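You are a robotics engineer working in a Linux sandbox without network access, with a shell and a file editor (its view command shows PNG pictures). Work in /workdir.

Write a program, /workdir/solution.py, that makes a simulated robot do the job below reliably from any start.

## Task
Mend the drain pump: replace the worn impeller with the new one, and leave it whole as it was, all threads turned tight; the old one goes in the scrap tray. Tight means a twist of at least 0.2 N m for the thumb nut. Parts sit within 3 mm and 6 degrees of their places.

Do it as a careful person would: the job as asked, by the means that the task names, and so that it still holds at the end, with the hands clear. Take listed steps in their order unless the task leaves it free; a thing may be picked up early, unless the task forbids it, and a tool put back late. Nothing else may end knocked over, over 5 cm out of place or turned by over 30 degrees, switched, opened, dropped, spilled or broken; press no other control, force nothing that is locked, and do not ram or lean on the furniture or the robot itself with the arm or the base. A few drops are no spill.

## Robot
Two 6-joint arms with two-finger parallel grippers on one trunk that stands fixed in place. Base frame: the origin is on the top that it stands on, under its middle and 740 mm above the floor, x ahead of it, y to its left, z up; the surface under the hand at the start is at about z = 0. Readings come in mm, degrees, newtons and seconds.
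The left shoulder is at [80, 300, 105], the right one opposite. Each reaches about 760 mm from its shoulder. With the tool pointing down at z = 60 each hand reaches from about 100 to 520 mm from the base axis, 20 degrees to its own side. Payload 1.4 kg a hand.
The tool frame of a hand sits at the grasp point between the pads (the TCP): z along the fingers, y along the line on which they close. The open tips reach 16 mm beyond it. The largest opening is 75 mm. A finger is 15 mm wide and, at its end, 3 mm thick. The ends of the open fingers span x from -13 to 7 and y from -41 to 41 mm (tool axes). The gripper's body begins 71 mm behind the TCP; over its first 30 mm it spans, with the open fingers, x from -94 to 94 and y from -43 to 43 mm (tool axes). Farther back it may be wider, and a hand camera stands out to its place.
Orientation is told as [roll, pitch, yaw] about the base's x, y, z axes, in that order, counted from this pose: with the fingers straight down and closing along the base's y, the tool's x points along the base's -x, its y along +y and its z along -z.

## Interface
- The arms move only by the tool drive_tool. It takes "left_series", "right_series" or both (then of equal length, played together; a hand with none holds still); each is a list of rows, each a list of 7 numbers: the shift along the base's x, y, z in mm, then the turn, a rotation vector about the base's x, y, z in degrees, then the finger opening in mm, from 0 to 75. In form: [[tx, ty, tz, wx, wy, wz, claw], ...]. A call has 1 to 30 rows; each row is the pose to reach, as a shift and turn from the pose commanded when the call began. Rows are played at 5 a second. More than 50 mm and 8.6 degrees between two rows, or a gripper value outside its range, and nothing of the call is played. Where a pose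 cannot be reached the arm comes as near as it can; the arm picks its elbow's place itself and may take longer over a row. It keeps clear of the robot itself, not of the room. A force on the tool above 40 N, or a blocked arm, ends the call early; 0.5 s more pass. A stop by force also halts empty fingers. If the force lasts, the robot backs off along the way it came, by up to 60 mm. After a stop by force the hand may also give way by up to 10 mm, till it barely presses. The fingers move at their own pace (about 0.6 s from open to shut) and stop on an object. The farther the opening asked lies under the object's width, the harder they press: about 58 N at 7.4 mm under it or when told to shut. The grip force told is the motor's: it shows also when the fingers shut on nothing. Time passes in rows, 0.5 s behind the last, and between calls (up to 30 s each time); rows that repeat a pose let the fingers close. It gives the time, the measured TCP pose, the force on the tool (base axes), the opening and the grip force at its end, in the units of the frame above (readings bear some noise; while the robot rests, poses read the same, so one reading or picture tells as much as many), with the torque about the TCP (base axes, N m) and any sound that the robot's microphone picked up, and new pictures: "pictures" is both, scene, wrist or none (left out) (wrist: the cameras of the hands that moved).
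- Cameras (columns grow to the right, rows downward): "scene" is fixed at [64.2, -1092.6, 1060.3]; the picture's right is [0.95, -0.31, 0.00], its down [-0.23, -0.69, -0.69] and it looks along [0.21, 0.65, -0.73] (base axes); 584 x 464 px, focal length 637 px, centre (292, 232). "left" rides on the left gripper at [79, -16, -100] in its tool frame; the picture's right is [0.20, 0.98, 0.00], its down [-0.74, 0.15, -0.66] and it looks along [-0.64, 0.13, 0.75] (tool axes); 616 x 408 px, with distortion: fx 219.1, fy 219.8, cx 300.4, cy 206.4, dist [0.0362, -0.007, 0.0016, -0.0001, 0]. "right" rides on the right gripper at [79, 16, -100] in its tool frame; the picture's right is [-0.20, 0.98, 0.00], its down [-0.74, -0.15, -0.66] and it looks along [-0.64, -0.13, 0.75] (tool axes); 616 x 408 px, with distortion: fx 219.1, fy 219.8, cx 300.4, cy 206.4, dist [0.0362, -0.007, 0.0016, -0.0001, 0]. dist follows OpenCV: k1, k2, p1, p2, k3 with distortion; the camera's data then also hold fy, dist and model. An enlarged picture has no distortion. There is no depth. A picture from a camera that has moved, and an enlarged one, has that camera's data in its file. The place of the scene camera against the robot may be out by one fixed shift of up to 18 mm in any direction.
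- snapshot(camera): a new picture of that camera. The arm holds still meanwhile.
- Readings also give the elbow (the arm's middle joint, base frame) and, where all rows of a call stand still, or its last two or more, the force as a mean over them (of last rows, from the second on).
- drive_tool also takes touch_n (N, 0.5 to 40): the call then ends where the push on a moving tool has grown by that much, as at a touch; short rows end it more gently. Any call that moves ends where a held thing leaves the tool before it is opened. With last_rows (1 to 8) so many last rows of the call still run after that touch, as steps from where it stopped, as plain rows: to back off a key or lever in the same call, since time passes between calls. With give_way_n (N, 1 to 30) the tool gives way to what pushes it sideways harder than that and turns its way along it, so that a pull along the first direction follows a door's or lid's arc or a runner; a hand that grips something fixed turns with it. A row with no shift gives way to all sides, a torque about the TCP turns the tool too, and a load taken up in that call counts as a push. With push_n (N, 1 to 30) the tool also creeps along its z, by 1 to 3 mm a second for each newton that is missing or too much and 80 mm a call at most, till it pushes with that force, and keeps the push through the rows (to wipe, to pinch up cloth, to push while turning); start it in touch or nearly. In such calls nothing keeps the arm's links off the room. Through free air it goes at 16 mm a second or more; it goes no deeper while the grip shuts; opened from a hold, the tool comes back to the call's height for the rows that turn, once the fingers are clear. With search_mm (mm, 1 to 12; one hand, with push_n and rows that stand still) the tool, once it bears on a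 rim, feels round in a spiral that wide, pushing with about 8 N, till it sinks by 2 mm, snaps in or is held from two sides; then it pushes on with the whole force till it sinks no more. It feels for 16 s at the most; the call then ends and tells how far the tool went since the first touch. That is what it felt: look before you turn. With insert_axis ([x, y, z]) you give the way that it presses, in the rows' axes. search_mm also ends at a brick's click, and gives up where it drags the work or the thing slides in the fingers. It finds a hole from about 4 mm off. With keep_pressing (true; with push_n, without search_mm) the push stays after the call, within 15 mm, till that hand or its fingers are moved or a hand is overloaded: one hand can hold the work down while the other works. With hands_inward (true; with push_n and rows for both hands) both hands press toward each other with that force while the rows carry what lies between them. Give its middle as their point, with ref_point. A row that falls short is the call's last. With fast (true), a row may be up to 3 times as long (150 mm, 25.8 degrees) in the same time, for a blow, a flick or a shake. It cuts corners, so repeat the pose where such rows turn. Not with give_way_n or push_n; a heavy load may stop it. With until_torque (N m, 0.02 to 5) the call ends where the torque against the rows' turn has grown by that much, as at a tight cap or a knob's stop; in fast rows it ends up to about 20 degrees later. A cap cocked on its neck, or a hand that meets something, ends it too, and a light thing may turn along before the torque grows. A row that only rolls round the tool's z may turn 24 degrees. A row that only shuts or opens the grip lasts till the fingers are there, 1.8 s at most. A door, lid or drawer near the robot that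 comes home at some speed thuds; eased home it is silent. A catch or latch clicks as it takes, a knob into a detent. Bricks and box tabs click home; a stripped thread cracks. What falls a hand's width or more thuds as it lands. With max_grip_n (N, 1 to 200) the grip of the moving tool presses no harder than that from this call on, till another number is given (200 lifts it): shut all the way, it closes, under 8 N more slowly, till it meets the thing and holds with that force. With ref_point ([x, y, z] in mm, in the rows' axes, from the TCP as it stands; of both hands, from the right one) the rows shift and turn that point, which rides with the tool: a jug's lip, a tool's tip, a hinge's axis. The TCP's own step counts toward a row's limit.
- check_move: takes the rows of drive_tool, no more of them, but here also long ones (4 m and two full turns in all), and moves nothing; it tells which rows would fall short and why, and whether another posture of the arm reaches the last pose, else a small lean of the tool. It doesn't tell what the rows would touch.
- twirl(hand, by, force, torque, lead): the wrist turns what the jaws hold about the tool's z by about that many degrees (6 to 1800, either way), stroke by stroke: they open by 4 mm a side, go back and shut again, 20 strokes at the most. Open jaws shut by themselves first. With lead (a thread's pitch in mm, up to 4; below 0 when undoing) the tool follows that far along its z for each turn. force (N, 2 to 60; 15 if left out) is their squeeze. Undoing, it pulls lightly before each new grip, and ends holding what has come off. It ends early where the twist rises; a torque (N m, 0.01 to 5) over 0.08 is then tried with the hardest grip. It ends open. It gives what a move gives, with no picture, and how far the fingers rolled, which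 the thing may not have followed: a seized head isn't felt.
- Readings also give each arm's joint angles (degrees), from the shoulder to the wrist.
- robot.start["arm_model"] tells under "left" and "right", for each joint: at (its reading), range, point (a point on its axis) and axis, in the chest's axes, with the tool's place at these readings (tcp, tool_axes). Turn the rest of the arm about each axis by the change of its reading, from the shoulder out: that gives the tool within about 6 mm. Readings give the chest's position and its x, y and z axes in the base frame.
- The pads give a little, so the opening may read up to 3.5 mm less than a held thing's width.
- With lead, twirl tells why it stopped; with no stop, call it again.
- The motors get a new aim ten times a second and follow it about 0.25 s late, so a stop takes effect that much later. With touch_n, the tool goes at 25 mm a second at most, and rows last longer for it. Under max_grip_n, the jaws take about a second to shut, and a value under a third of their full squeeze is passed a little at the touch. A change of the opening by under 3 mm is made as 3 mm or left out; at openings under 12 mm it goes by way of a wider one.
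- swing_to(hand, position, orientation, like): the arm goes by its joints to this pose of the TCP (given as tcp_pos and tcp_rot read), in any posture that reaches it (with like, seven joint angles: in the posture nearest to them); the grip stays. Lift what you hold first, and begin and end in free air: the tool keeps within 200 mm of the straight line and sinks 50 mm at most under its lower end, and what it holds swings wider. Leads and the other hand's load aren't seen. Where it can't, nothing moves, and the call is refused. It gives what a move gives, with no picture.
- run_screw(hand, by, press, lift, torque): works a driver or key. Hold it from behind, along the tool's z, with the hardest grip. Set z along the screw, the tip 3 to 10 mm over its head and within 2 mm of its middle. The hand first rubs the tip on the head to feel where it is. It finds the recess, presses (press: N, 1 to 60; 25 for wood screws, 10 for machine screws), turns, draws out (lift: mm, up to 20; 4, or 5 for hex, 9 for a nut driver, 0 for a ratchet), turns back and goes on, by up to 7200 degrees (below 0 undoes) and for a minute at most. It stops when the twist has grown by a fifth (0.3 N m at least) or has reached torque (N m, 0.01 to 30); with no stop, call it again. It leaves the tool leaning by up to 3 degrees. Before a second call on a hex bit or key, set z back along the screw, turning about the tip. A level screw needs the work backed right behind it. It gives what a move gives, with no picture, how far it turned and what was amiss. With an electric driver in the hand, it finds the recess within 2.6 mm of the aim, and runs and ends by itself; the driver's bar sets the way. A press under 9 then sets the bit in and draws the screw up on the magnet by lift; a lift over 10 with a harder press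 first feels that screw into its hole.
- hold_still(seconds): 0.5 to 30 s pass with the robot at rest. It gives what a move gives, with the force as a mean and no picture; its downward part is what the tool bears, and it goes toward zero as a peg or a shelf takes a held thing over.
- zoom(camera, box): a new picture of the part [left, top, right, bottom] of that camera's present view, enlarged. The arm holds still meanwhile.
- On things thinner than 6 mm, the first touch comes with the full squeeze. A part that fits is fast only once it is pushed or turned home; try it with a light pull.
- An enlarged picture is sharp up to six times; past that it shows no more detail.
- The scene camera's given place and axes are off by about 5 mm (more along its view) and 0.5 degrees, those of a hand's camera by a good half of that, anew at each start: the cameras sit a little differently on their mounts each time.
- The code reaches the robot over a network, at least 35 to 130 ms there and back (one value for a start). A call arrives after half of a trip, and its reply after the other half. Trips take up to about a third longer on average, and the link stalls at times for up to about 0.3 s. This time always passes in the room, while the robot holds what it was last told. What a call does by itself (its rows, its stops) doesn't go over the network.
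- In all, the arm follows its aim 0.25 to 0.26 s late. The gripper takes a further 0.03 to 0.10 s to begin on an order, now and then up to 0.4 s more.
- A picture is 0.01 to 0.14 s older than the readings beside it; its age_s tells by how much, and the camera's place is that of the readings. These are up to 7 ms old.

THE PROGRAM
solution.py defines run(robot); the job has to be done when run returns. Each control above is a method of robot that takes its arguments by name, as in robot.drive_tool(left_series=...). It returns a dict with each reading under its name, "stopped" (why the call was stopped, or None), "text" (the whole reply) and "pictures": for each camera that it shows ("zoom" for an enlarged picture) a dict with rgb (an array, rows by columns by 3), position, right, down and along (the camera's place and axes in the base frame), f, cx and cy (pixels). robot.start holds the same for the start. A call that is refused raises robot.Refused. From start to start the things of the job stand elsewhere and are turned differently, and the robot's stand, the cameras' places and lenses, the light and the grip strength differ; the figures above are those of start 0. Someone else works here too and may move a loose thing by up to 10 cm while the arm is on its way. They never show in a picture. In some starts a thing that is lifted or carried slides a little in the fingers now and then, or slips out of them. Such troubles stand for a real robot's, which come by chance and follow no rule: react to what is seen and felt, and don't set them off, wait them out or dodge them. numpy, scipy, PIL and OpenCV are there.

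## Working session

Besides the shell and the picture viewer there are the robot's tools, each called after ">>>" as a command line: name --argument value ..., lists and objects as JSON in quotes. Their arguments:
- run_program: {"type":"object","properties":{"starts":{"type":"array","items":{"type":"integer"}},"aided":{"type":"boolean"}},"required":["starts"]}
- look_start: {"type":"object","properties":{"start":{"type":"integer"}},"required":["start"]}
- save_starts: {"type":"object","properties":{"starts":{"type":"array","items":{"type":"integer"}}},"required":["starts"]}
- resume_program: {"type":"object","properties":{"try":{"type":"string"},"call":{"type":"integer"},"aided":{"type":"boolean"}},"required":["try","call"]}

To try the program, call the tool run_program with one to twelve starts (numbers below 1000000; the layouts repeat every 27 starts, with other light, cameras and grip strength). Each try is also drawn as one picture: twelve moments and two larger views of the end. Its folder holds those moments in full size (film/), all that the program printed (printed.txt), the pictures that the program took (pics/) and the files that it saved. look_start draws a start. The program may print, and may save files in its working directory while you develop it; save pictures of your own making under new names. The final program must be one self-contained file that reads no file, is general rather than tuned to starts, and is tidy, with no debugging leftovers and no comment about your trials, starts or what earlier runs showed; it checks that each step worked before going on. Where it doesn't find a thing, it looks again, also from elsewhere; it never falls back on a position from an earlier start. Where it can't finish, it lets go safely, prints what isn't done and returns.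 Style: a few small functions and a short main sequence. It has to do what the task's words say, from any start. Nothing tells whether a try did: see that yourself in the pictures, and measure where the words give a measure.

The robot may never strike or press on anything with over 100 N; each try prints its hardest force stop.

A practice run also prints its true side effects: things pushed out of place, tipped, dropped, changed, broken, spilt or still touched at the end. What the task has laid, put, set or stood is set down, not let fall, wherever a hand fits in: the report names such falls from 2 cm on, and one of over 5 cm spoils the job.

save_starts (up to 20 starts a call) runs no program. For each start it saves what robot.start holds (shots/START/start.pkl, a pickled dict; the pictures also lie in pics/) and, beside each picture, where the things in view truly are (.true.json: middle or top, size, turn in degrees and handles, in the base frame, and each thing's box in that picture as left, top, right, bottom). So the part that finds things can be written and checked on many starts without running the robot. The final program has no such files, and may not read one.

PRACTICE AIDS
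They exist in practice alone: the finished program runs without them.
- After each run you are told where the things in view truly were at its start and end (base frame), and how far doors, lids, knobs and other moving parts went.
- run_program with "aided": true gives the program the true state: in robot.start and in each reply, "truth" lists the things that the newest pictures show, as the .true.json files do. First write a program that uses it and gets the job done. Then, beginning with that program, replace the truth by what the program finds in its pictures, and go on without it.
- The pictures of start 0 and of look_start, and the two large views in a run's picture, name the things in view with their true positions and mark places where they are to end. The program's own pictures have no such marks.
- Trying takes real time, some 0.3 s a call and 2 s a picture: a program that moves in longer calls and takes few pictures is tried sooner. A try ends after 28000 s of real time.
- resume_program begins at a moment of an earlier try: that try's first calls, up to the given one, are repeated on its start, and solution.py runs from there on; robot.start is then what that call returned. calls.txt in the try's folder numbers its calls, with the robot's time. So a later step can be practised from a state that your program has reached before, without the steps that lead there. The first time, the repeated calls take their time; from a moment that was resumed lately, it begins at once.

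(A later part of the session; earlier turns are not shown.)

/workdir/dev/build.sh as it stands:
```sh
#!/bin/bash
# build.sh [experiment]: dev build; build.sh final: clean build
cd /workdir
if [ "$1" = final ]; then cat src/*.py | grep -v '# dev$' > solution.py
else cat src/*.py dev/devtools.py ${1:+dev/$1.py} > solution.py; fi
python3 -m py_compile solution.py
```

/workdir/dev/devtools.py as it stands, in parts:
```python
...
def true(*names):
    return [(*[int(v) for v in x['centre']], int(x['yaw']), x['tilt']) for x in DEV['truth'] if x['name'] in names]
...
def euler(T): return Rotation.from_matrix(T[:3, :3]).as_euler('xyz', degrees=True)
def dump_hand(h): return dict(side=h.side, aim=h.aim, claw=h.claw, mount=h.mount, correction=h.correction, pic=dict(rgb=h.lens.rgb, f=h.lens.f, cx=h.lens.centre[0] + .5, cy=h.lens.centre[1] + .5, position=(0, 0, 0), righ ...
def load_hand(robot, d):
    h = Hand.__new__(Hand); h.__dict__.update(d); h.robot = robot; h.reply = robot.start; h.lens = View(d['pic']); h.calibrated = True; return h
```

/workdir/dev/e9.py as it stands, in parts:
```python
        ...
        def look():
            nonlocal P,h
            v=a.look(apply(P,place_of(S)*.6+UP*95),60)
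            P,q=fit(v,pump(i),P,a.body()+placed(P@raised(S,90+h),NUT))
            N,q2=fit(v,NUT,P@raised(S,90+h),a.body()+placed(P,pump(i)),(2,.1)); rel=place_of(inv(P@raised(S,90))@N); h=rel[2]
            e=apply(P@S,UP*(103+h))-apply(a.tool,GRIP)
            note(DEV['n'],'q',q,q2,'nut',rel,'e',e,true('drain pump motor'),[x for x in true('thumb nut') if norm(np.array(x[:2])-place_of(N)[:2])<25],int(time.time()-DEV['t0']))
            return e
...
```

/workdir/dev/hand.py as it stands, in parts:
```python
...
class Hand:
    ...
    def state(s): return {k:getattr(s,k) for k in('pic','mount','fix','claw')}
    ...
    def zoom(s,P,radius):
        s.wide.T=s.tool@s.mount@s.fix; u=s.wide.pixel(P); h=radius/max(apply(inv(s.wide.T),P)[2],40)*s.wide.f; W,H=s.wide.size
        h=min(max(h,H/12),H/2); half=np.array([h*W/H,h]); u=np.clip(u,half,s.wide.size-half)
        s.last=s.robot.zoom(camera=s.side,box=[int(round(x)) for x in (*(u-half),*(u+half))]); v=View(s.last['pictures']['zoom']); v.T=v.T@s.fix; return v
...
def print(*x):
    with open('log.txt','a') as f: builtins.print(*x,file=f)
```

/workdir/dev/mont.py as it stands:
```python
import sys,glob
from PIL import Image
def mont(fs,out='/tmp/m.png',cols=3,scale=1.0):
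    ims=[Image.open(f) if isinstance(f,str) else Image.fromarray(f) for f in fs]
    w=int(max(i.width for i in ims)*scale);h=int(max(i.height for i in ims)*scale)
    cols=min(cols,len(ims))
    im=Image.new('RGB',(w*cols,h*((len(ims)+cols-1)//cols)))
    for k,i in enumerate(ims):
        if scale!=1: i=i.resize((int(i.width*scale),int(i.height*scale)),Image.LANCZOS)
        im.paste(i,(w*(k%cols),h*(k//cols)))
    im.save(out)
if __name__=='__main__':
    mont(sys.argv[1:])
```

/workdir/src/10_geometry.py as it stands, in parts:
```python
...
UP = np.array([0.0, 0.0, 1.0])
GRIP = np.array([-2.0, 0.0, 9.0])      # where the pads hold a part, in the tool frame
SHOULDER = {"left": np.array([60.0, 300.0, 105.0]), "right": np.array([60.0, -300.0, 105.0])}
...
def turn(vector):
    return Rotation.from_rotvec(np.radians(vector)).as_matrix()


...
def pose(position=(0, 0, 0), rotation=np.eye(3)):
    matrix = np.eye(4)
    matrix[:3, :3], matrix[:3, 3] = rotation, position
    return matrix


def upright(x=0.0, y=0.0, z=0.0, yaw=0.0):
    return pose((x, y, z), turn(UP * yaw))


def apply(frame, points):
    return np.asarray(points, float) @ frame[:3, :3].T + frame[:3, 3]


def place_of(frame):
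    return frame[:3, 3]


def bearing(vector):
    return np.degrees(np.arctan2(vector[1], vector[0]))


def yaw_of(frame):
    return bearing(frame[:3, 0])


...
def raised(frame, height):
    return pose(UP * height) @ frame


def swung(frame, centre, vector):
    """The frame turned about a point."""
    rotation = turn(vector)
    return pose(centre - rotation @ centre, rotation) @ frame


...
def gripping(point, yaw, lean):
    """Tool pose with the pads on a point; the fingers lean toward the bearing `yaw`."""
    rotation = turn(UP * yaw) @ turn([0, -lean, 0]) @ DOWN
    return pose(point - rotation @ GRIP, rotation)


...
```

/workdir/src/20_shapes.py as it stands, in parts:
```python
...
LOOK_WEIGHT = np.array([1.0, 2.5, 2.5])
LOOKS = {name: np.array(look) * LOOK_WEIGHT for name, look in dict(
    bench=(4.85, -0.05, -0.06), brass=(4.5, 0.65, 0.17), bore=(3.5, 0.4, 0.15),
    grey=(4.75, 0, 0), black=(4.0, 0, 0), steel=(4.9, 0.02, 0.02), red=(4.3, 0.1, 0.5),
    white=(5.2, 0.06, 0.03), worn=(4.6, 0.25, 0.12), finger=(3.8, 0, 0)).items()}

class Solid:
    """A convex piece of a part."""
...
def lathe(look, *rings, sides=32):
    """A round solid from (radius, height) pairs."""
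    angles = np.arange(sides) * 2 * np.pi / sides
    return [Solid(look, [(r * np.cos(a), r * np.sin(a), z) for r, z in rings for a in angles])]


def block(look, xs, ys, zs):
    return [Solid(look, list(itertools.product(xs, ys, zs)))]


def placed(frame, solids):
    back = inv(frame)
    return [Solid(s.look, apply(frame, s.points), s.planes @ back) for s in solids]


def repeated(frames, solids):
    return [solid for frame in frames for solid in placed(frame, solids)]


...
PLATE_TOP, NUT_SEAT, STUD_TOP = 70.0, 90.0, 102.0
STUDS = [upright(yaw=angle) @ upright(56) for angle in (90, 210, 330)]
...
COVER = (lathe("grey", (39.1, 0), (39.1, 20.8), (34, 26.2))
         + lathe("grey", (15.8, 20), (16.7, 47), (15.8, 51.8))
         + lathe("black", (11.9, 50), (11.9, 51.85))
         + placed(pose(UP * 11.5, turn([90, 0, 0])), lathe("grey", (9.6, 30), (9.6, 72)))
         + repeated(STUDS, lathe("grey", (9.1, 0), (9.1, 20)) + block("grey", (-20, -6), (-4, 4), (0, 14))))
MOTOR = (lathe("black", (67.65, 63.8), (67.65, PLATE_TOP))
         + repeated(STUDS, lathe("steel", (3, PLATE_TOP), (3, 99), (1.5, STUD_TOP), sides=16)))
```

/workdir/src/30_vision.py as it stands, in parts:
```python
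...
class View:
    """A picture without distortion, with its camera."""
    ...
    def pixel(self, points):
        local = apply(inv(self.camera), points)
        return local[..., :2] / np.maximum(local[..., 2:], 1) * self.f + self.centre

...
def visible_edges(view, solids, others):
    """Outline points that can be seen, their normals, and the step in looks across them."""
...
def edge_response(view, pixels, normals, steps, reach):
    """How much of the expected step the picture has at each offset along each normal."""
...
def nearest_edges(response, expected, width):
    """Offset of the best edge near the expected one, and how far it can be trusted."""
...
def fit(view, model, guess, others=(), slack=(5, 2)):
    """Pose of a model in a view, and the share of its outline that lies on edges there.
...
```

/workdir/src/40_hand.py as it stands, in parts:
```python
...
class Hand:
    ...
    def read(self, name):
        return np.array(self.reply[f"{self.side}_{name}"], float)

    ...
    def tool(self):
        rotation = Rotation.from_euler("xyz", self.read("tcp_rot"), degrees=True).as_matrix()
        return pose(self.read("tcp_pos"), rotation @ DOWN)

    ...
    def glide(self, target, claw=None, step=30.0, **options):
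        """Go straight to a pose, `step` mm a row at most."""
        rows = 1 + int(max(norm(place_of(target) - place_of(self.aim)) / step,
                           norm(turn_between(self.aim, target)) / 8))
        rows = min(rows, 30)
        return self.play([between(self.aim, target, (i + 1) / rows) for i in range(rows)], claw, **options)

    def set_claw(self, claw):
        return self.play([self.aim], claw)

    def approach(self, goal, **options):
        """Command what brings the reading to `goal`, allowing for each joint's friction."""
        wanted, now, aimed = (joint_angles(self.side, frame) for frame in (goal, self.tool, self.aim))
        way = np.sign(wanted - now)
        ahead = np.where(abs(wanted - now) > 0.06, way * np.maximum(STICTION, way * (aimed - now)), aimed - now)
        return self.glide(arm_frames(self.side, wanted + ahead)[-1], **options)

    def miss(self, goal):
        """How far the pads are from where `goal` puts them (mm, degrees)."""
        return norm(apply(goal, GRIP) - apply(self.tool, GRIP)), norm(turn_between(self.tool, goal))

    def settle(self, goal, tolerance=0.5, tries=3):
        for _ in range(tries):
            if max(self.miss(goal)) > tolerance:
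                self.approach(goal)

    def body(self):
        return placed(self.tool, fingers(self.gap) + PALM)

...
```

```bash
cd /workdir; cat > dev/lib.py <<'EOF'
# offline helpers: exec(open('dev/lib.py').read())
import glob,json,sys,os
sys.path.insert(0,'/workdir/dev')
for _f in sorted(glob.glob('/workdir/src/*.py'))+['/workdir/dev/devtools.py']: exec(compile(open(_f).read(),_f,'exec'))
from mont import mont
from scipy.optimize import least_squares
def note(*x): print(*[round(float(v), 2) if isinstance(v, (float, np.floating)) else v for v in x])
def mark(view,points,agree):
    im=getattr(view,'im',None)
    if im is None: im=view.im=view.rgb.copy()
    for u,g in zip(view.pixel(points),agree): cv2.circle(im,(int(round(u[0])),int(round(u[1]))),1,(0,255,0) if g else (255,0,255),-1)
def load(f):
    p=json.load(open(f.replace('.png','.json'))); p['rgb']=np.array(Image.open(f).convert('RGB')); return p
def bundle(views,build,D,free,rounds=4,slack=(12,4),cols=3):
    """views: [View, guess, others]"""
    for it in range(rounds):
        m=build(D); data=[]
        for v in views:
            v[0].im=None
            T,q=fit(v[0],m,v[1],v[2],slack if it==0 else (2,1)); v[1]=T
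            if it in (0,rounds-1): print(place_of(T),euler(T),round(q,2))
            sol=placed(T,m); pts,nor,st=visible_edges(v[0],sol,list(v[2])); px=v[0].pixel(pts)
            off,tr=nearest_edges(edge_response(v[0],px,nor,st,10),np.zeros(len(pts)),4 if it<rounds-2 else 2)
            # reference: nearest hull edge of owner
            refs=[]
            cand=[]
            for i,s in enumerate(sol):
                ring=cv2.convexHull(v[0].pixel(s.points).astype(np.float32),returnPoints=False)[:,0]
                cand+=[(i,a,b) for a,b in zip(ring,np.roll(ring,-1))]
            A=np.array([sol[i].points[a] for i,a,b in cand]);B=np.array([sol[i].points[b] for i,a,b in cand])
            for p in pts:
                t=(((p-A)*(B-A)).sum(1)/(((B-A)**2).sum(1)+1e-9)).clip(0,1); k=norm(A+(B-A)*t[:,None]-p,axis=1).argmin(); refs.append((*cand[k],t[k]))
            data.append((refs,px+nor*off[:,None],nor,tr))
        cache={}
        def res(x):
            key=tuple(x[:len(free)])
            if key not in cache:
                m=build({**D,**dict(zip(free,x))}); cache[key]=[np.array([m[i].points[a]*(1-t)+m[i].points[b]*t for i,a,b,t in d[0]]) for d in data]
            out=[]
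            for j,(v,(refs,tg,nor,tr)) in enumerate(zip(views,data)):
                c=x[len(free)+6*j:][:6]; T=pose(c[:3])@swung(v[1],apply(v[1],np.mean(cache[key][j],0)),c[3:])
                out.append(((v[0].pixel(apply(T,cache[key][j]))-tg)*nor).sum(1)*tr)
            return np.concatenate(out+[(x[:len(free)]-[D[k] for k in free])*.5])
        if free:
            s=least_squares(res,np.r_[[D[k] for k in free],np.zeros(6*len(views))],loss='cauchy',f_scale=1.,max_nfev=8,x_scale=1.)
            D.update(zip(free,s.x)); print({k:round(float(D[k]),2) for k in free})
    mont([v[0].im for v in views],cols=cols)
def look_at(view,u,v,r=3): return (view.looks[v-r:v+r+1,u-r:u+r+1].mean((0,1))/LOOK_WEIGHT).round(2).tolist()
EOF
cat > /tmp/t.py <<'EOF'
exec(open('/workdir/dev/lib.py').read())
fs=sorted(glob.glob('runs/015_start58/pics/*zoom.png'))[-12:]
V=[View(load(f)) for f in fs]
print('worn',look_at(V[1],305,240),look_at(V[1],220,90),'ring',look_at(V[1],112,150,1),'plate',look_at(V[1],60,150),look_at(V[4],570,300),'arrow',look_at(V[4],570,190),'stud',look_at(V[0],186,90),look_at(V[0],190,55))
d,P,C=pickle.load(open('runs/015_start58/state.pkl','rb'))
LOOKS['worn']=np.array([4.7,.27,.17])*LOOK_WEIGHT; LOOKS['red']=np.array([4.8,.15,.4])*LOOK_WEIGHT; LOOKS['black']=np.array([4.3,0,0])*LOOK_WEIGHT
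D=dict(ro=37.,ri=34.,rd=30.,td=3.,rh=9.,hh=24.,rv=29.,tv=1.2,hv=14.,a0=45.,a1=58.,a2=66.,aw=2.5,ah=7.,sr=3.,st=1.7,sz=100.5,va=0.)
def build(D):
    g=type('g',(),D)
    return (lathe('black',(67.65,63.8),(67.65,70))+lathe('red',(g.ro,69),(g.ro,70.1))+lathe('black',(g.ri,69),(g.ri,70.15))
      +block('white',(-g.aw,g.aw),(-g.a1,-g.a0),(69,70.1))+[Solid('white',[(x,y,z) for x,y in((-g.ah,-g.a1),(g.ah,-g.a1),(0,-g.a2)) for z in(69,70.1)])]
      +repeated(STUDS,lathe('steel',(g.sr,90),(g.sr,g.sz),(g.st,102),sides=16)+lathe('black',(g.sr,70),(g.sr,90),sides=16))
      +lathe('worn',(g.rd,70.2),(g.rd,70+g.td))+lathe('worn',(g.rh,72),(g.rh,69+g.hh),(g.rh-1,70+g.hh))
      +repeated([upright(yaw=60*k+g.va) for k in range(6)],block('worn',(5,g.rv),(-g.tv,g.tv),(72,70+g.hv))))
bundle([[V[i],P,[]] for i in (0,1,3,4,6,7,9,10)],build,D,[k for k in D if k!='hh'],5,cols=2)
EOF
python3 /tmp/t.py
```

```text
worn [4.75, 0.18, 0.13] [4.58, 0.18, 0.13] ring [4.65, 0.15, 0.41] plate [4.39, -0.02, -0.02] [3.96, -0.01, -0.02] arrow [5.52, 0.01, 0.0] stud [5.01, 0.01, -0.01] [4.27, -0.02, -0.03]
[211.  -80.6   1. ] [ -2.2  -1.5 -71.4] 0.72
[211.7 -82.6   2.5] [ -1.6  -2.8 -72.3] 0.63
[216.7 -83.3   1.5] [ -0.4  -2.4 -72.1] 0.73
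[216.  -85.2   2.6] [ -1.7  -2.6 -71.5] 0.6
[213.1 -77.5   0.2] [ -1.8  -1.1 -71.9] 0.75
[211.3 -78.4   1.9] [ -2.8  -1.9 -72.5] 0.61
[208.3 -80.7   5.8] [ -3.1  -1.  -71.3] 0.69
[209.9 -82.9   6.1] [ -2.7  -3.5 -72. ] 0.65
{'ro': 37.98, 'ri': 34.56, 'rd': 30.14, 'td': 2.94, 'rh': 9.0, 'rv': 28.93, 'tv': 1.13, 'hv': 13.18, 'a0': 44.81, 'a1': 55.11, 'a2': 64.59, 'aw': 2.75, 'ah': 7.52, 'sr': 2.76, 'st': 2.35, 'sz': 99.67, 'va': 0.04}
{'ro': 37.88, 'ri': 34.55, 'rd': 30.15, 'td': 2.9, 'rh': 9.0, 'rv': 28.93, 'tv': 1.11, 'hv': 13.13, 'a0': 43.53, 'a1': 25.81, 'a2': 64.58, 'aw': 2.75, 'ah': 30.44, 'sr': 2.81, 'st': 1.93, 'sz': 98.65, 'va': 0.06}
{'ro': 37.89, 'ri': 34.55, 'rd': 30.14, 'td': 2.93, 'rh': 9.0, 'rv': 28.93, 'tv': 1.11, 'hv': 13.13, 'a0': 43.53, 'a1': 25.24, 'a2': 64.89, 'aw': 2.75, 'ah': 27.78, 'sr': 2.83, 'st': 1.95, 'sz': 99.0, 'va': 0.07}
{'ro': 37.89, 'ri': 34.55, 'rd': 30.14, 'td': 2.94, 'rh': 9.0, 'rv': 28.93, 'tv': 1.11, 'hv': 13.13, 'a0': 43.53, 'a1': 24.83, 'a2': 65.25, 'aw': 2.75, 'ah': 27.03, 'sr': 2.83, 'st': 1.97, 'sz': 99.04, 'va': 0.06}
[211.7 -80.4   0.4] [ -1.9  -1.7 -71.3] 0.85
[212.5 -80.   -0.2] [ -1.3  -1.5 -71.8] 0.93
[215.1 -82.6  -0. ] [ -1.4  -1.8 -71.6] 0.83
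[214.9 -81.9  -0.6] [ -1.5  -1.2 -71.6] 0.92
[213.1 -77.7   0.1] [ -1.9  -1.2 -72.1] 0.89
[213.9 -78.3  -0.4] [ -1.6  -1.8 -72.3] 0.85
[210.4 -80.3   3.4] [ -1.8  -1.5 -71.3] 0.89
[210.8 -80.1   3.1] [ -1.5  -1.5 -71.4] 0.97
{'ro': 37.89, 'ri': 34.55, 'rd': 30.14, 'td': 2.93, 'rh': 9.0, 'rv': 28.93, 'tv': 1.11, 'hv': 13.14, 'a0': 43.53, 'a1': 24.34, 'a2': 65.68, 'aw': 2.75, 'ah': 26.14, 'sr': 2.82, 'st': 1.97, 'sz': 99.03, 'va': 0.06}
```

View /tmp/m.png

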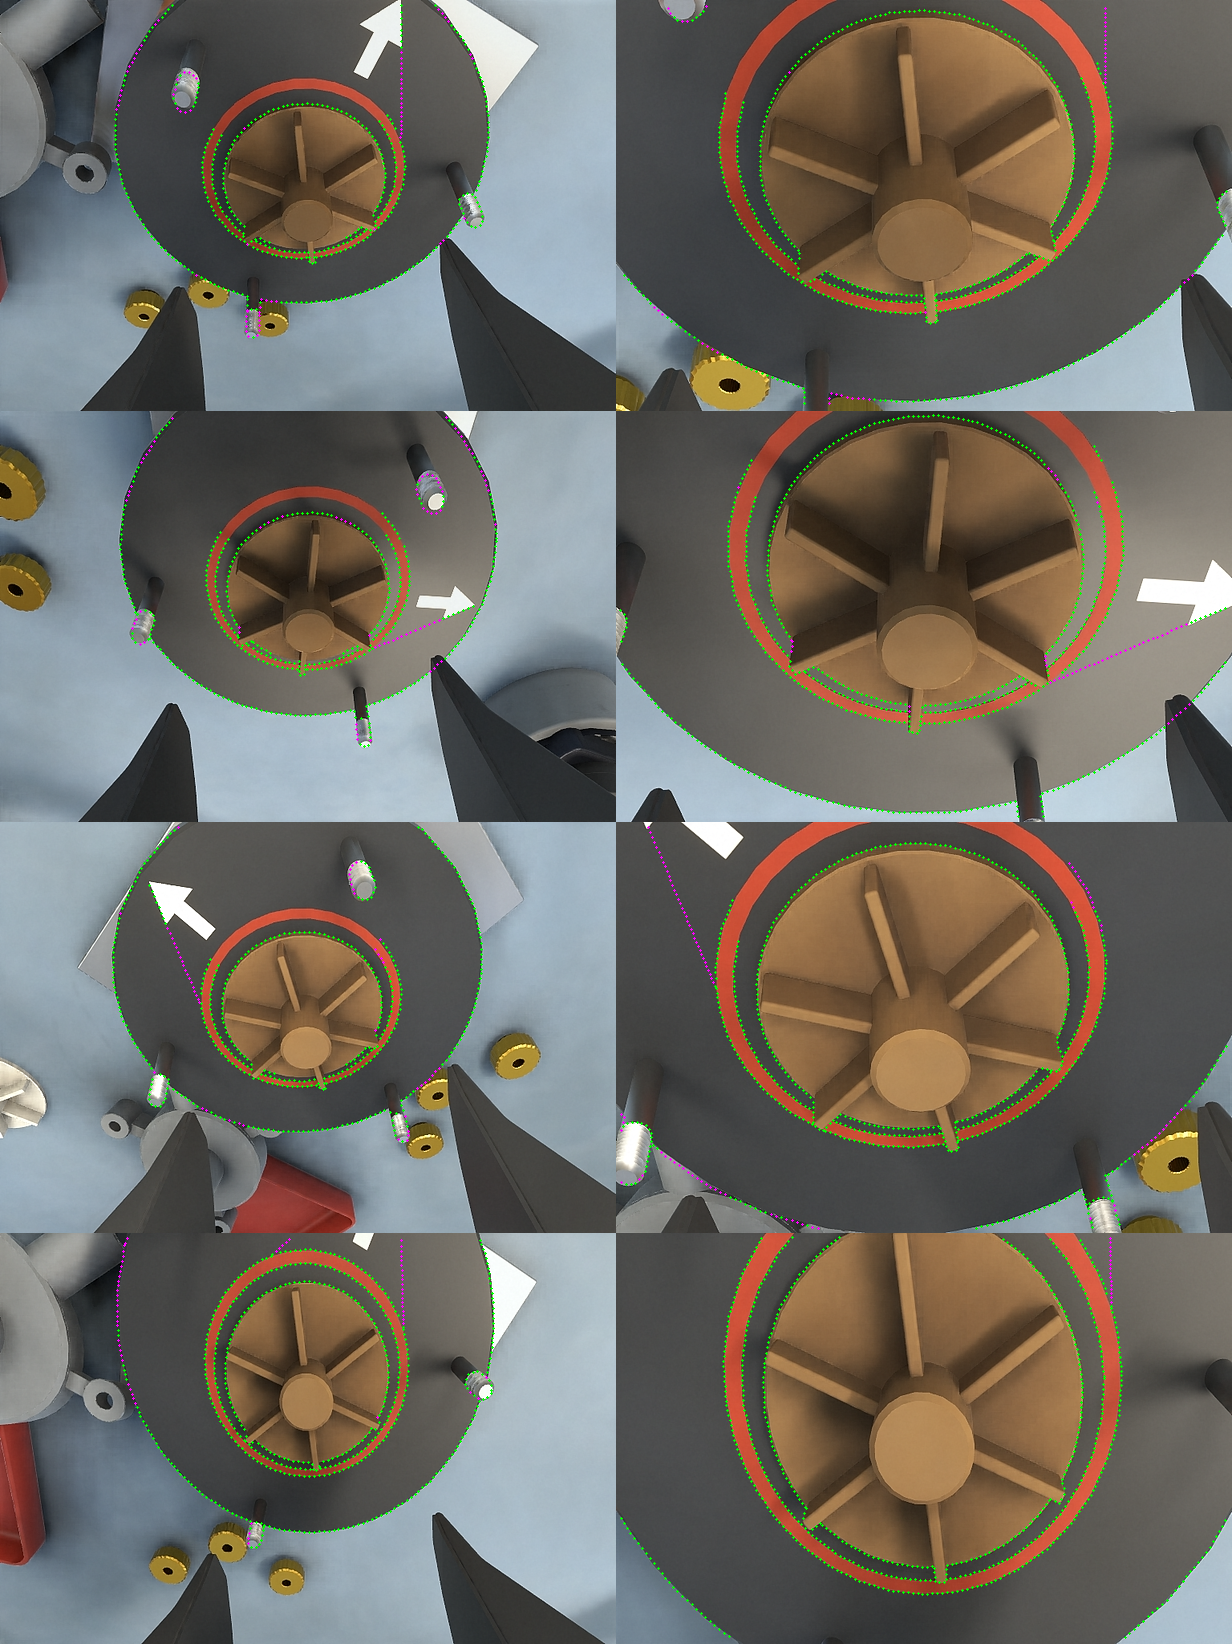

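```bash
cd /workdir; python3 - <<'EOF'
s=open('src/20_shapes.py').read()
s=s[:s.index('MOTOR = ')]+'''MOTOR = (lathe("black", (67.65, 63.8), (67.65, PLATE_TOP))
         + lathe("red", (37.9, 69), (37.9, 70.03)) + lathe("black", (34.55, 69), (34.55, 70.06))
         + repeated(STUDS, lathe("black", (2.9, PLATE_TOP), (2.9, 90), sides=16)
                    + lathe("steel", (2.9, 90), (2.9, 100), (1.8, STUD_TOP), sides=16)))


def impeller(look):
    vane = block(look, (5, 28.9), (-1.1, 1.1), (2, 13.1))
    return (lathe(look, (30.15, 0.1), (30.15, 2.95)) + lathe(look, (9, 2), (9, 23), (8, 24))
            + repeated([upright(yaw=60 * k) for k in range(6)], vane))


'''
s=s.replace('red=(4.3, 0.1, 0.5)','red=(4.6, 0.15, 0.42)').replace('worn=(4.6, 0.25, 0.12)','worn=(4.65, 0.2, 0.13)')
open('src/20_shapes.py','w').write(s)
EOF
cat > dev/e11.py <<'EOF'
def run(robot):
    d,P,C=pickle.load(open('/workdir/runs/015_start58/state.pkl','rb')); a=load_hand(robot,d); a.aim=a.tool; a.claw=28
    def azim(p): return bearing(np.array(p)-SHOULDER['right'])
    def lower(step=3):
        for k in range(14):
            a.glide(raised(a.aim,-step))
            if a.tool[2,3]-a.aim[2,3]>9: break
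        a.glide(raised(a.aim,a.tool[2,3]-a.aim[2,3]-2))
    spot=np.array([340,-390.]); z=apply(a.aim,GRIP)[2]; az=azim([*spot,0])
    a.glide(gripping(np.array([*spot,z]),az,10))
    a.glide(gripping(np.array([*spot,55]),az,10)); lower(); a.set_claw(55); a.glide(raised(a.aim,40),step=15)
    v=a.look(np.array([*spot,20]),90); C,q=fit(v,COVER,upright(*spot,0,yaw_of(P)+az-azim(place_of(P))),a.body(),(15,5)); note('parked',place_of(C),euler(C),q,true('pump cover'))
    a.glide(gripping(np.array([*spot,150]),az,10),40)
    az=azim(place_of(P)); W=impeller('worn')
    g=lambda up=0: P@gripping(np.array([0,0,91.+up]),az-yaw_of(P),10)
    a.glide(g(55)); a.glide(g(20))
    for k in range(2):
        P,q=fit(a.look(apply(P,(0,0,80)),75),MOTOR+placed(upright(z=70),W),P,a.body(),(10,3)); note(place_of(P),euler(P),q,a.miss(g()))
        a.approach(g()); a.settle(g())
    a.set_claw(5)
    v=a.look(apply(P,(0,0,80)),75); I,q=fit(v,W,raised(P,70),a.body()+placed(P,MOTOR)); note(place_of(I),euler(I),q)
    held=inv(a.tool)@I; z0=a.tool[2,3]
    for k in range(16):
        a.glide(raised(a.aim,5))
        if a.tool[2,3]>z0+45: break
    v=a.look(apply(P,(0,0,100)),75); I,q=fit(v,W,a.tool@held,a.body()+placed(P,MOTOR)); note(place_of(I),euler(I),q,place_of(inv(a.tool@held)@I),true('worn impeller'))
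    spot=np.array([402,-202.]); z=apply(a.aim,GRIP)[2]; az=azim([*spot,0])
    a.glide(gripping(np.array([*spot,z]),az,10)); a.look(np.array([*spot,20]),100)
    a.glide(gripping(np.array([*spot,40]),az,10)); lower(); a.set_claw(40); a.glide(raised(a.aim,40),step=15);  a.look(np.array([*spot,20]),100); note(true('worn impeller'))
    a.glide(gripping(np.array([*spot,150]),az,10),60)
    az=azim(place_of(P))
    for yaw,z,lean,back in ((az,112,10,0),(az+70,112,10,0),(az,125,0,-50)):
        a.glide(gripping(apply(P,(0,0,z))+turn(UP*az)@(-back,0,0),yaw,lean))
        a.look(apply(P,(0,0,82)),75); a.look(apply(P,(0,0,78)),12)
    a.glide(raised(a.aim,25))
    spot=np.array([215,-278.]); az=azim([*spot,0])
    a.glide(gripping(np.array([*spot,150]),az,10))
    for yaw,z in((az,70),(az-50,40)):
        a.glide(gripping(np.array([*spot,z]),yaw,10)); a.look(np.array([*spot,10]),40)
    pickle.dump((dump_hand(a),P,C),open('state.pkl','wb'))
EOF
dev/build.sh e11
```

```text
(no output)
```

>>> resume_program --try "runs/015_start58" --call 172 --aided true

```text
start 58: the program ran to its end; ended at 368 s after 72 calls; force stops 0; side effects: none; picture: runs/016_start58/film.png
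truly, at the start (base frame, mm): drain pump motor middle [215.0, -66.0, 51.0], turned -72.0 degrees; new impeller middle [215.0, -278.0, 12.0], turned -96.0 degrees; pump cover middle [211.0, -67.0, 96.0], turned -72.0 degrees; thumb nut middle [268.0, -49.0, 99.0], turned -72.0 degrees; thumb nut middle [173.0, -28.0, 99.0], turned -72.0 degrees; thumb nut middle [203.0, -121.0, 99.0], turned -72.0 degrees; pump scrap top [402.0, -202.0, 4.0], turned 113.0 degrees; coiled drain hose middle [460.0, 310.0, 39.0], turned -90.0 degrees; scrap tray middle [402.0, -202.0, 14.0], turned 113.0 degrees; leaflet middle [681.0, -319.0, 133.0], turned -89.0 degrees; tool case middle [470.0, -730.0, 58.0], turned -2.0 degrees
truly, at the end (base frame, mm): drain pump motor middle [214.0, -69.0, 51.0], turned -71.0 degrees; new impeller middle [215.0, -278.0, 12.0], turned -96.0 degrees; pump cover middle [246.0, -426.0, 26.0], turned -143.0 degrees; thumb nut middle [337.0, -33.0, 9.0], turned -170.0 degrees; thumb nut middle [383.0, -53.0, 9.0], turned 174.0 degrees; thumb nut middle [335.0, 16.0, 9.0], turned -154.0 degrees; worn impeller middle [403.0, -199.0, 16.0], turned -110.0 degrees; pump scrap top [402.0, -202.0, 4.0], turned 113.0 degrees; coiled drain hose middle [460.0, 310.0, 39.0], turned -90.0 degrees; scrap tray middle [402.0, -202.0, 14.0], turned 113.0 degrees
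```

```bash
cd /workdir; R=runs/016_start58; cut -c1-170 $R/log.txt; python3 dev/mont.py $(ls $R/pics/*zoom*.png | tail -12)
```

```text
    . 305.6 r 7 [ 332.6 -388.2  171.5] lag [-4.   0.7  0.7] F [-3.4  1.4 -4.4] T [-4  4  3] gap 31.2 29.9  
    . 307.0 r 4 [ 337.6 -389.7   69.5] lag [ 1.  -0.8  6. ] F [-0.4  0.3  1.2] T [2 9 0] gap 31.2 29.4  
    . 307.8 r 1 [ 337.  -389.8   65.6] lag [ 0.4 -0.9  5.1] F [-3.   1.5  0.3] T [-5  3  1] gap 31.2 29.7  
    . 308.6 r 1 [ 337.7 -390.1   62.8] lag [ 1.1 -1.2  5.3] F [-0.3  0.   1.3] T [0 5 4] gap 31.2 29.9  
    . 309.4 r 1 [ 337.2 -389.4   59.9] lag [ 0.6 -0.5  5.4] F [0.6 0.1 1.2] T [-3  8 -2] gap 31.2 29.9  
    . 310.2 r 1 [ 337.9 -390.    56.9] lag [ 1.3 -1.1  5.4] F [0.2 0.3 1.3] T [0 7 3] gap 31.2 29.9  
    . 311.0 r 1 [ 337.7 -389.7   53.5] lag [ 1.1 -0.8  5. ] F [-1.9  0.5  0.5] T [-1  5  3] gap 31.2 29.4  
    . 311.8 r 1 [ 337.6 -389.1   50.7] lag [ 1.  -0.2  5.2] F [ 0.  -0.2  1.3] T [-1  8  2] gap 31.2 29.9  
    . 312.6 r 1 [ 337.8 -389.8   50. ] lag [ 1.2 -0.9  7.5] F [ 2.1 -2.   3.4] T [ 3 22  5] gap 31.2 29.7  
    . 313.4 r 1 [ 339.1 -390.5   48.3] lag [ 2.5 -1.6  8.8] F [ 1.8 -0.6  3.2] T [ 1 21 -3] gap 31.2 29.8  
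    . 314.2 r 1 [ 339.9 -391.1   46.8] lag [ 3.3 -2.2 10.3] F [ 0.7 -0.2  3.2] T [ 4 18  1] gap 30.9 29.1  
    . 315.0 r 1 [ 337.1 -390.7   47. ] lag [ 0.5 -1.8  2.2] F [ 0.9 -0.1  0. ] T [-10  -4  -2] gap 30.9 29.0  
    . 316.0 r 1 [ 337.5 -390.1   47.1] lag [ 0.9 -1.2  2.3] F [-1.6  0.4  0.6] T [-3  0 -3] gap 54.9 0.0  
    . 317.2 r 3 [ 335.8 -388.9   81.1] lag [-0.8  0.  -3.7] F [-0.5  0.8 -2.3] T [-6 -6  6] gap 54.9 0.1  
parked [ 337.3 -392.8   -0.8] [  -1.1   -1.6 -145.2] 0.67 [(338, -390, 26, -145, 0)]
    . 318.6 r 3 [ 337.1 -388.9  156.9] lag [ 0.5  0.  -1.6] F [-3.7  1.2 -2.4] T [-6 -4  2] gap 39.9 0.0  
    . 321.7 r 12 [215.8 -77.6 155.1] lag [-0.9 -2.1  0.7] F [-0.1 -1.6 -1.2] T [-1  4 -4] gap 39.9 0.1  
    . 322.7 r 2 [217.5 -75.5 122. ] lag [1.4 1.1 2.6] F [1.2 2.2 2.2] T [-8  4 -4] gap 39.9 0.1  
[216.1 -77.3   0.1] [ -1.6  -1.4 -71.6] 0.86 (np.float64(22.44412079665251), np.float64(0.7166590069660627))
    . 323.7 r 1 [216.3 -77.3 100.1] lag [1.1 0.2 3.9] F [ 0.  -0.6  0.3] T [-3 -1 -5] gap 39.9 0.1  
    . 324.5 r 1 [216.  -76.8 100.2] lag [ 1.  -0.3  1.9] F [ 0.8 -0.8 -0.2] T [-2  3  2] gap 39.9 0.1  
    . 325.3 r 1 [215.7 -77.9 100.2] lag [ 0.8 -1.2  2.4] F [-1.8 -1.8 -2.6] T [ 1 -1 -1] gap 39.9 0.1  
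    . 326.1 r 1 [215.7 -77.3 100. ] lag [ 0.5 -1.5  2.7] F [-0.1 -3.6 -0.4] T [1 2 0] gap 39.9 0.1  
[215.9 -75.9   0.2] [ -1.4  -1.  -71.4] 0.85 (np.float64(0.999732416364101), np.float64(0.6890701769426095))
    . 327.1 r 1 [216.9 -74.7 100.6] lag [1.5 1.4 0.8] F [2.1 2.9 1.5] T [-4  1  3] gap 39.9 0.1  
    . 328.0 r 1 [214.5 -77.3  99.9] lag [1.6 2.1 0.8] F [-0.5 -1.6 -1.6] T [3 0 3] gap 39.9 0.0  
    . 328.9 r 1 [215.5 -77.9 100.1] lag [-0.1 -0.4  0.2] F [-3.  -3.3 -2. ] T [ 5  3 -5] gap 39.9 0.0  
    . 329.8 r 1 [215.5 -77.  100.7] lag [-0.  -1.1  1.1] F [-2.4 -4.5 -2.9] T [10 -1  8] gap 39.9 0.1  
    . 330.8 r 1 [216.  -76.9 100.7] lag [ 0.5 -1.   1.1] F [-1.7 -1.1  0.9] T [ 6 -2 -2] gap 16.8 51.1  
[218.  -73.7  69.7] [ -2.8  -2.  -71.8] 0.98
    . 331.7 r 1 [216.  -77.  103.7] lag [ 0.5 -1.1 -0.9] F [-2.2 -2.4 -1.7] T [5 2 4] gap 16.8 51.0  
    . 332.5 r 1 [216.3 -76.9 109. ] lag [ 0.8 -1.  -0.6] F [-2.9 -2.8 -2.8] T [ 7 -1  0] gap 16.8 51.1  
    . 333.3 r 1 [215.7 -77.2 113.4] lag [ 0.2 -1.3 -1.2] F [-0.3 -1.9 -1.4] T [ 4 -5  4] gap 16.8 51.7  
    . 334.1 r 1 [216.2 -76.8 118.9] lag [ 0.7 -0.9 -0.7] F [ 0.3  0.7 -0.4] T [ 8 -4 -1] gap 16.8 50.9  
    . 334.9 r 1 [216.4 -77.1 123.4] lag [ 0.9 -1.2 -1.2] F [-1.9 -2.7 -2.2] T [ 3 -3 -2] gap 16.8 51.0  
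    . 335.7 r 1 [216.6 -76.8 129.1] lag [ 1.1 -0.9 -0.5] F [-2.7 -2.2 -2.8] T [6 0 4] gap 16.8 51.0  
    . 336.5 r 1 [216.2 -76.3 134. ] lag [ 0.7 -0.4 -0.6] F [-2.3 -4.3 -4.2] T [ 7 -4  2] gap 16.8 50.6  
    . 337.3 r 1 [216.3 -76.4 139.8] lag [ 0.8 -0.5  0.2] F [-1.6 -2.4 -3.4] T [ 4 -1 -1] gap 16.8 51.1  
    . 338.1 r 1 [216.4 -76.3 144.8] lag [ 0.9 -0.4  0.2] F [-1.3 -3.8 -1.9] T [3 1 2] gap 16.8 50.7  
    . 338.9 r 1 [216.4 -76.1 150.4] lag [ 0.9 -0.2  0.8] F [-1.1 -2.8 -3.2] T [1 0 6] gap 16.8 51.1  
[218.3 -73.7 119.5] [ -1.9  -1.5 -71.9] 0.93 [ 0.8 -0.4 -0. ] [(215, -67, 132, -72, 0)]
    . 341.3 r 8 [ 397.4 -203.8  152.5] lag [-1.2 -0.8  3.1] F [-7.6 -0.5 -5.2] T [ 1 -9  2] gap 16.8 51.1  
    . 342.8 r 4 [ 401.3 -202.7   56.5] lag [2.7 0.3 8. ] F [1.7 1.3 2.2] T [-9  7 -3] gap 16.8 50.7  
    . 343.6 r 1 [ 400.9 -202.8   53.8] lag [2.3 0.2 8.3] F [0.9 0.6 0.5] T [-3  4 -2] gap 16.8 51.4  
    . 344.4 r 1 [ 400.2 -202.8   50.3] lag [1.6 0.2 7.8] F [-0.3 -0.8  1.7] T [0 9 2] gap 16.8 50.9  
    . 345.2 r 1 [ 400.8 -202.7   47.2] lag [2.2 0.3 7.7] F [-0.3  1.   2. ] T [-6  1  0] gap 16.8 51.4  
    . 346.0 r 1 [ 400.8 -202.7   44.4] lag [2.2 0.3 7.9] F [ 0.  -0.3  2.3] T [-4  5  3] gap 16.8 51.4  
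    . 346.8 r 1 [ 400.6 -202.7   40.3] lag [2.  0.3 6.8] F [-0.3 -0.6  1.2] T [-2  3 -1] gap 16.8 50.8  
    . 347.6 r 1 [ 401.5 -202.6   37.9] lag [2.9 0.4 7.4] F [0.2 0.  2.1] T [-6  4  0] gap 16.8 50.9  
    . 348.4 r 1 [ 401.2 -202.7   34.9] lag [2.6 0.3 7.4] F [0.3 0.9 1.5] T [-5  4  4] gap 16.8 50.9  
    . 349.2 r 1 [ 401.3 -202.3   34. ] lag [2.7 0.7 9.5] F [-0.2 -0.4  3.4] T [-6 15  0] gap 16.8 50.5  
    . 350.0 r 1 [ 399.5 -203.1   34.5] lag [ 0.9 -0.1  2.5] F [-0.1 -0.2 -0.6] T [-3  0 -1] gap 16.8 51.4  
    . 351.1 r 1 [ 399.4 -202.9   34.4] lag [0.8 0.1 2.4] F [-0.1 -0.7  1. ] T [ 2 -3  4] gap 39.9 0.0  
    . 352.2 r 3 [ 398.6 -202.8   66.9] lag [-0.   0.2 -5.1] F [-1.2 -0.4 -3. ] T [ 1 -5  0] gap 39.9 0.0  
[(403, -199, 16, -110, 0)]
    . 353.7 r 3 [ 399.3 -203.4  158.8] lag [ 0.7 -0.4  0.3] F [-6.8 -2.1 -4.6] T [-3 -6 -5] gap 59.7 0.0  
    . 355.9 r 8 [218.1 -75.8 123.2] lag [2.2 0.3 2.5] F [3.1 2.5 2.9] T [-2  8  4] gap 59.7 0.1  
    . 358.5 r 9 [221.6 -78.  121.6] lag [ 1.7 -1.9  0.9] F [-2.6 -3.4 -2.2] T [-1 -8 -7] gap 59.7 0.1  
    . 361.1 r 9 [244.4 -32.9 136.6] lag [-1.2  0.6  2.4] F [-3.  -4.5 -3.7] T [8 1 7] gap 59.7 0.0  
    . 362.4 r 1 [244.8 -32.8 162.1] lag [-0.8  0.7  2.9] F [-5.1 -6.  -3.4] T [ 7 -1  0] gap 59.7 0.1  
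    . 364.8 r 9 [ 216.2 -278.3  162.1] lag [4.7 0.2 3.6] F [ 0.2  0.8 -1. ] T [-2 -5 -2] gap 59.7 0.0  
    . 366.0 r 3 [ 213.4 -278.9   85.7] lag [0. 0. 0.] F [ 1.6 -0.6  2.3] T [-3  9  0] gap 59.7 0.1  right hand out of reach, approached as far as the arm can: row 3 (row 
    . 368.1 r 7 [ 211.2 -273.8   47.8] lag [-1.2  1.8 -0.7] F [2.1 0.6 1.8] T [0 6 4] gap 59.7 0.2  
```

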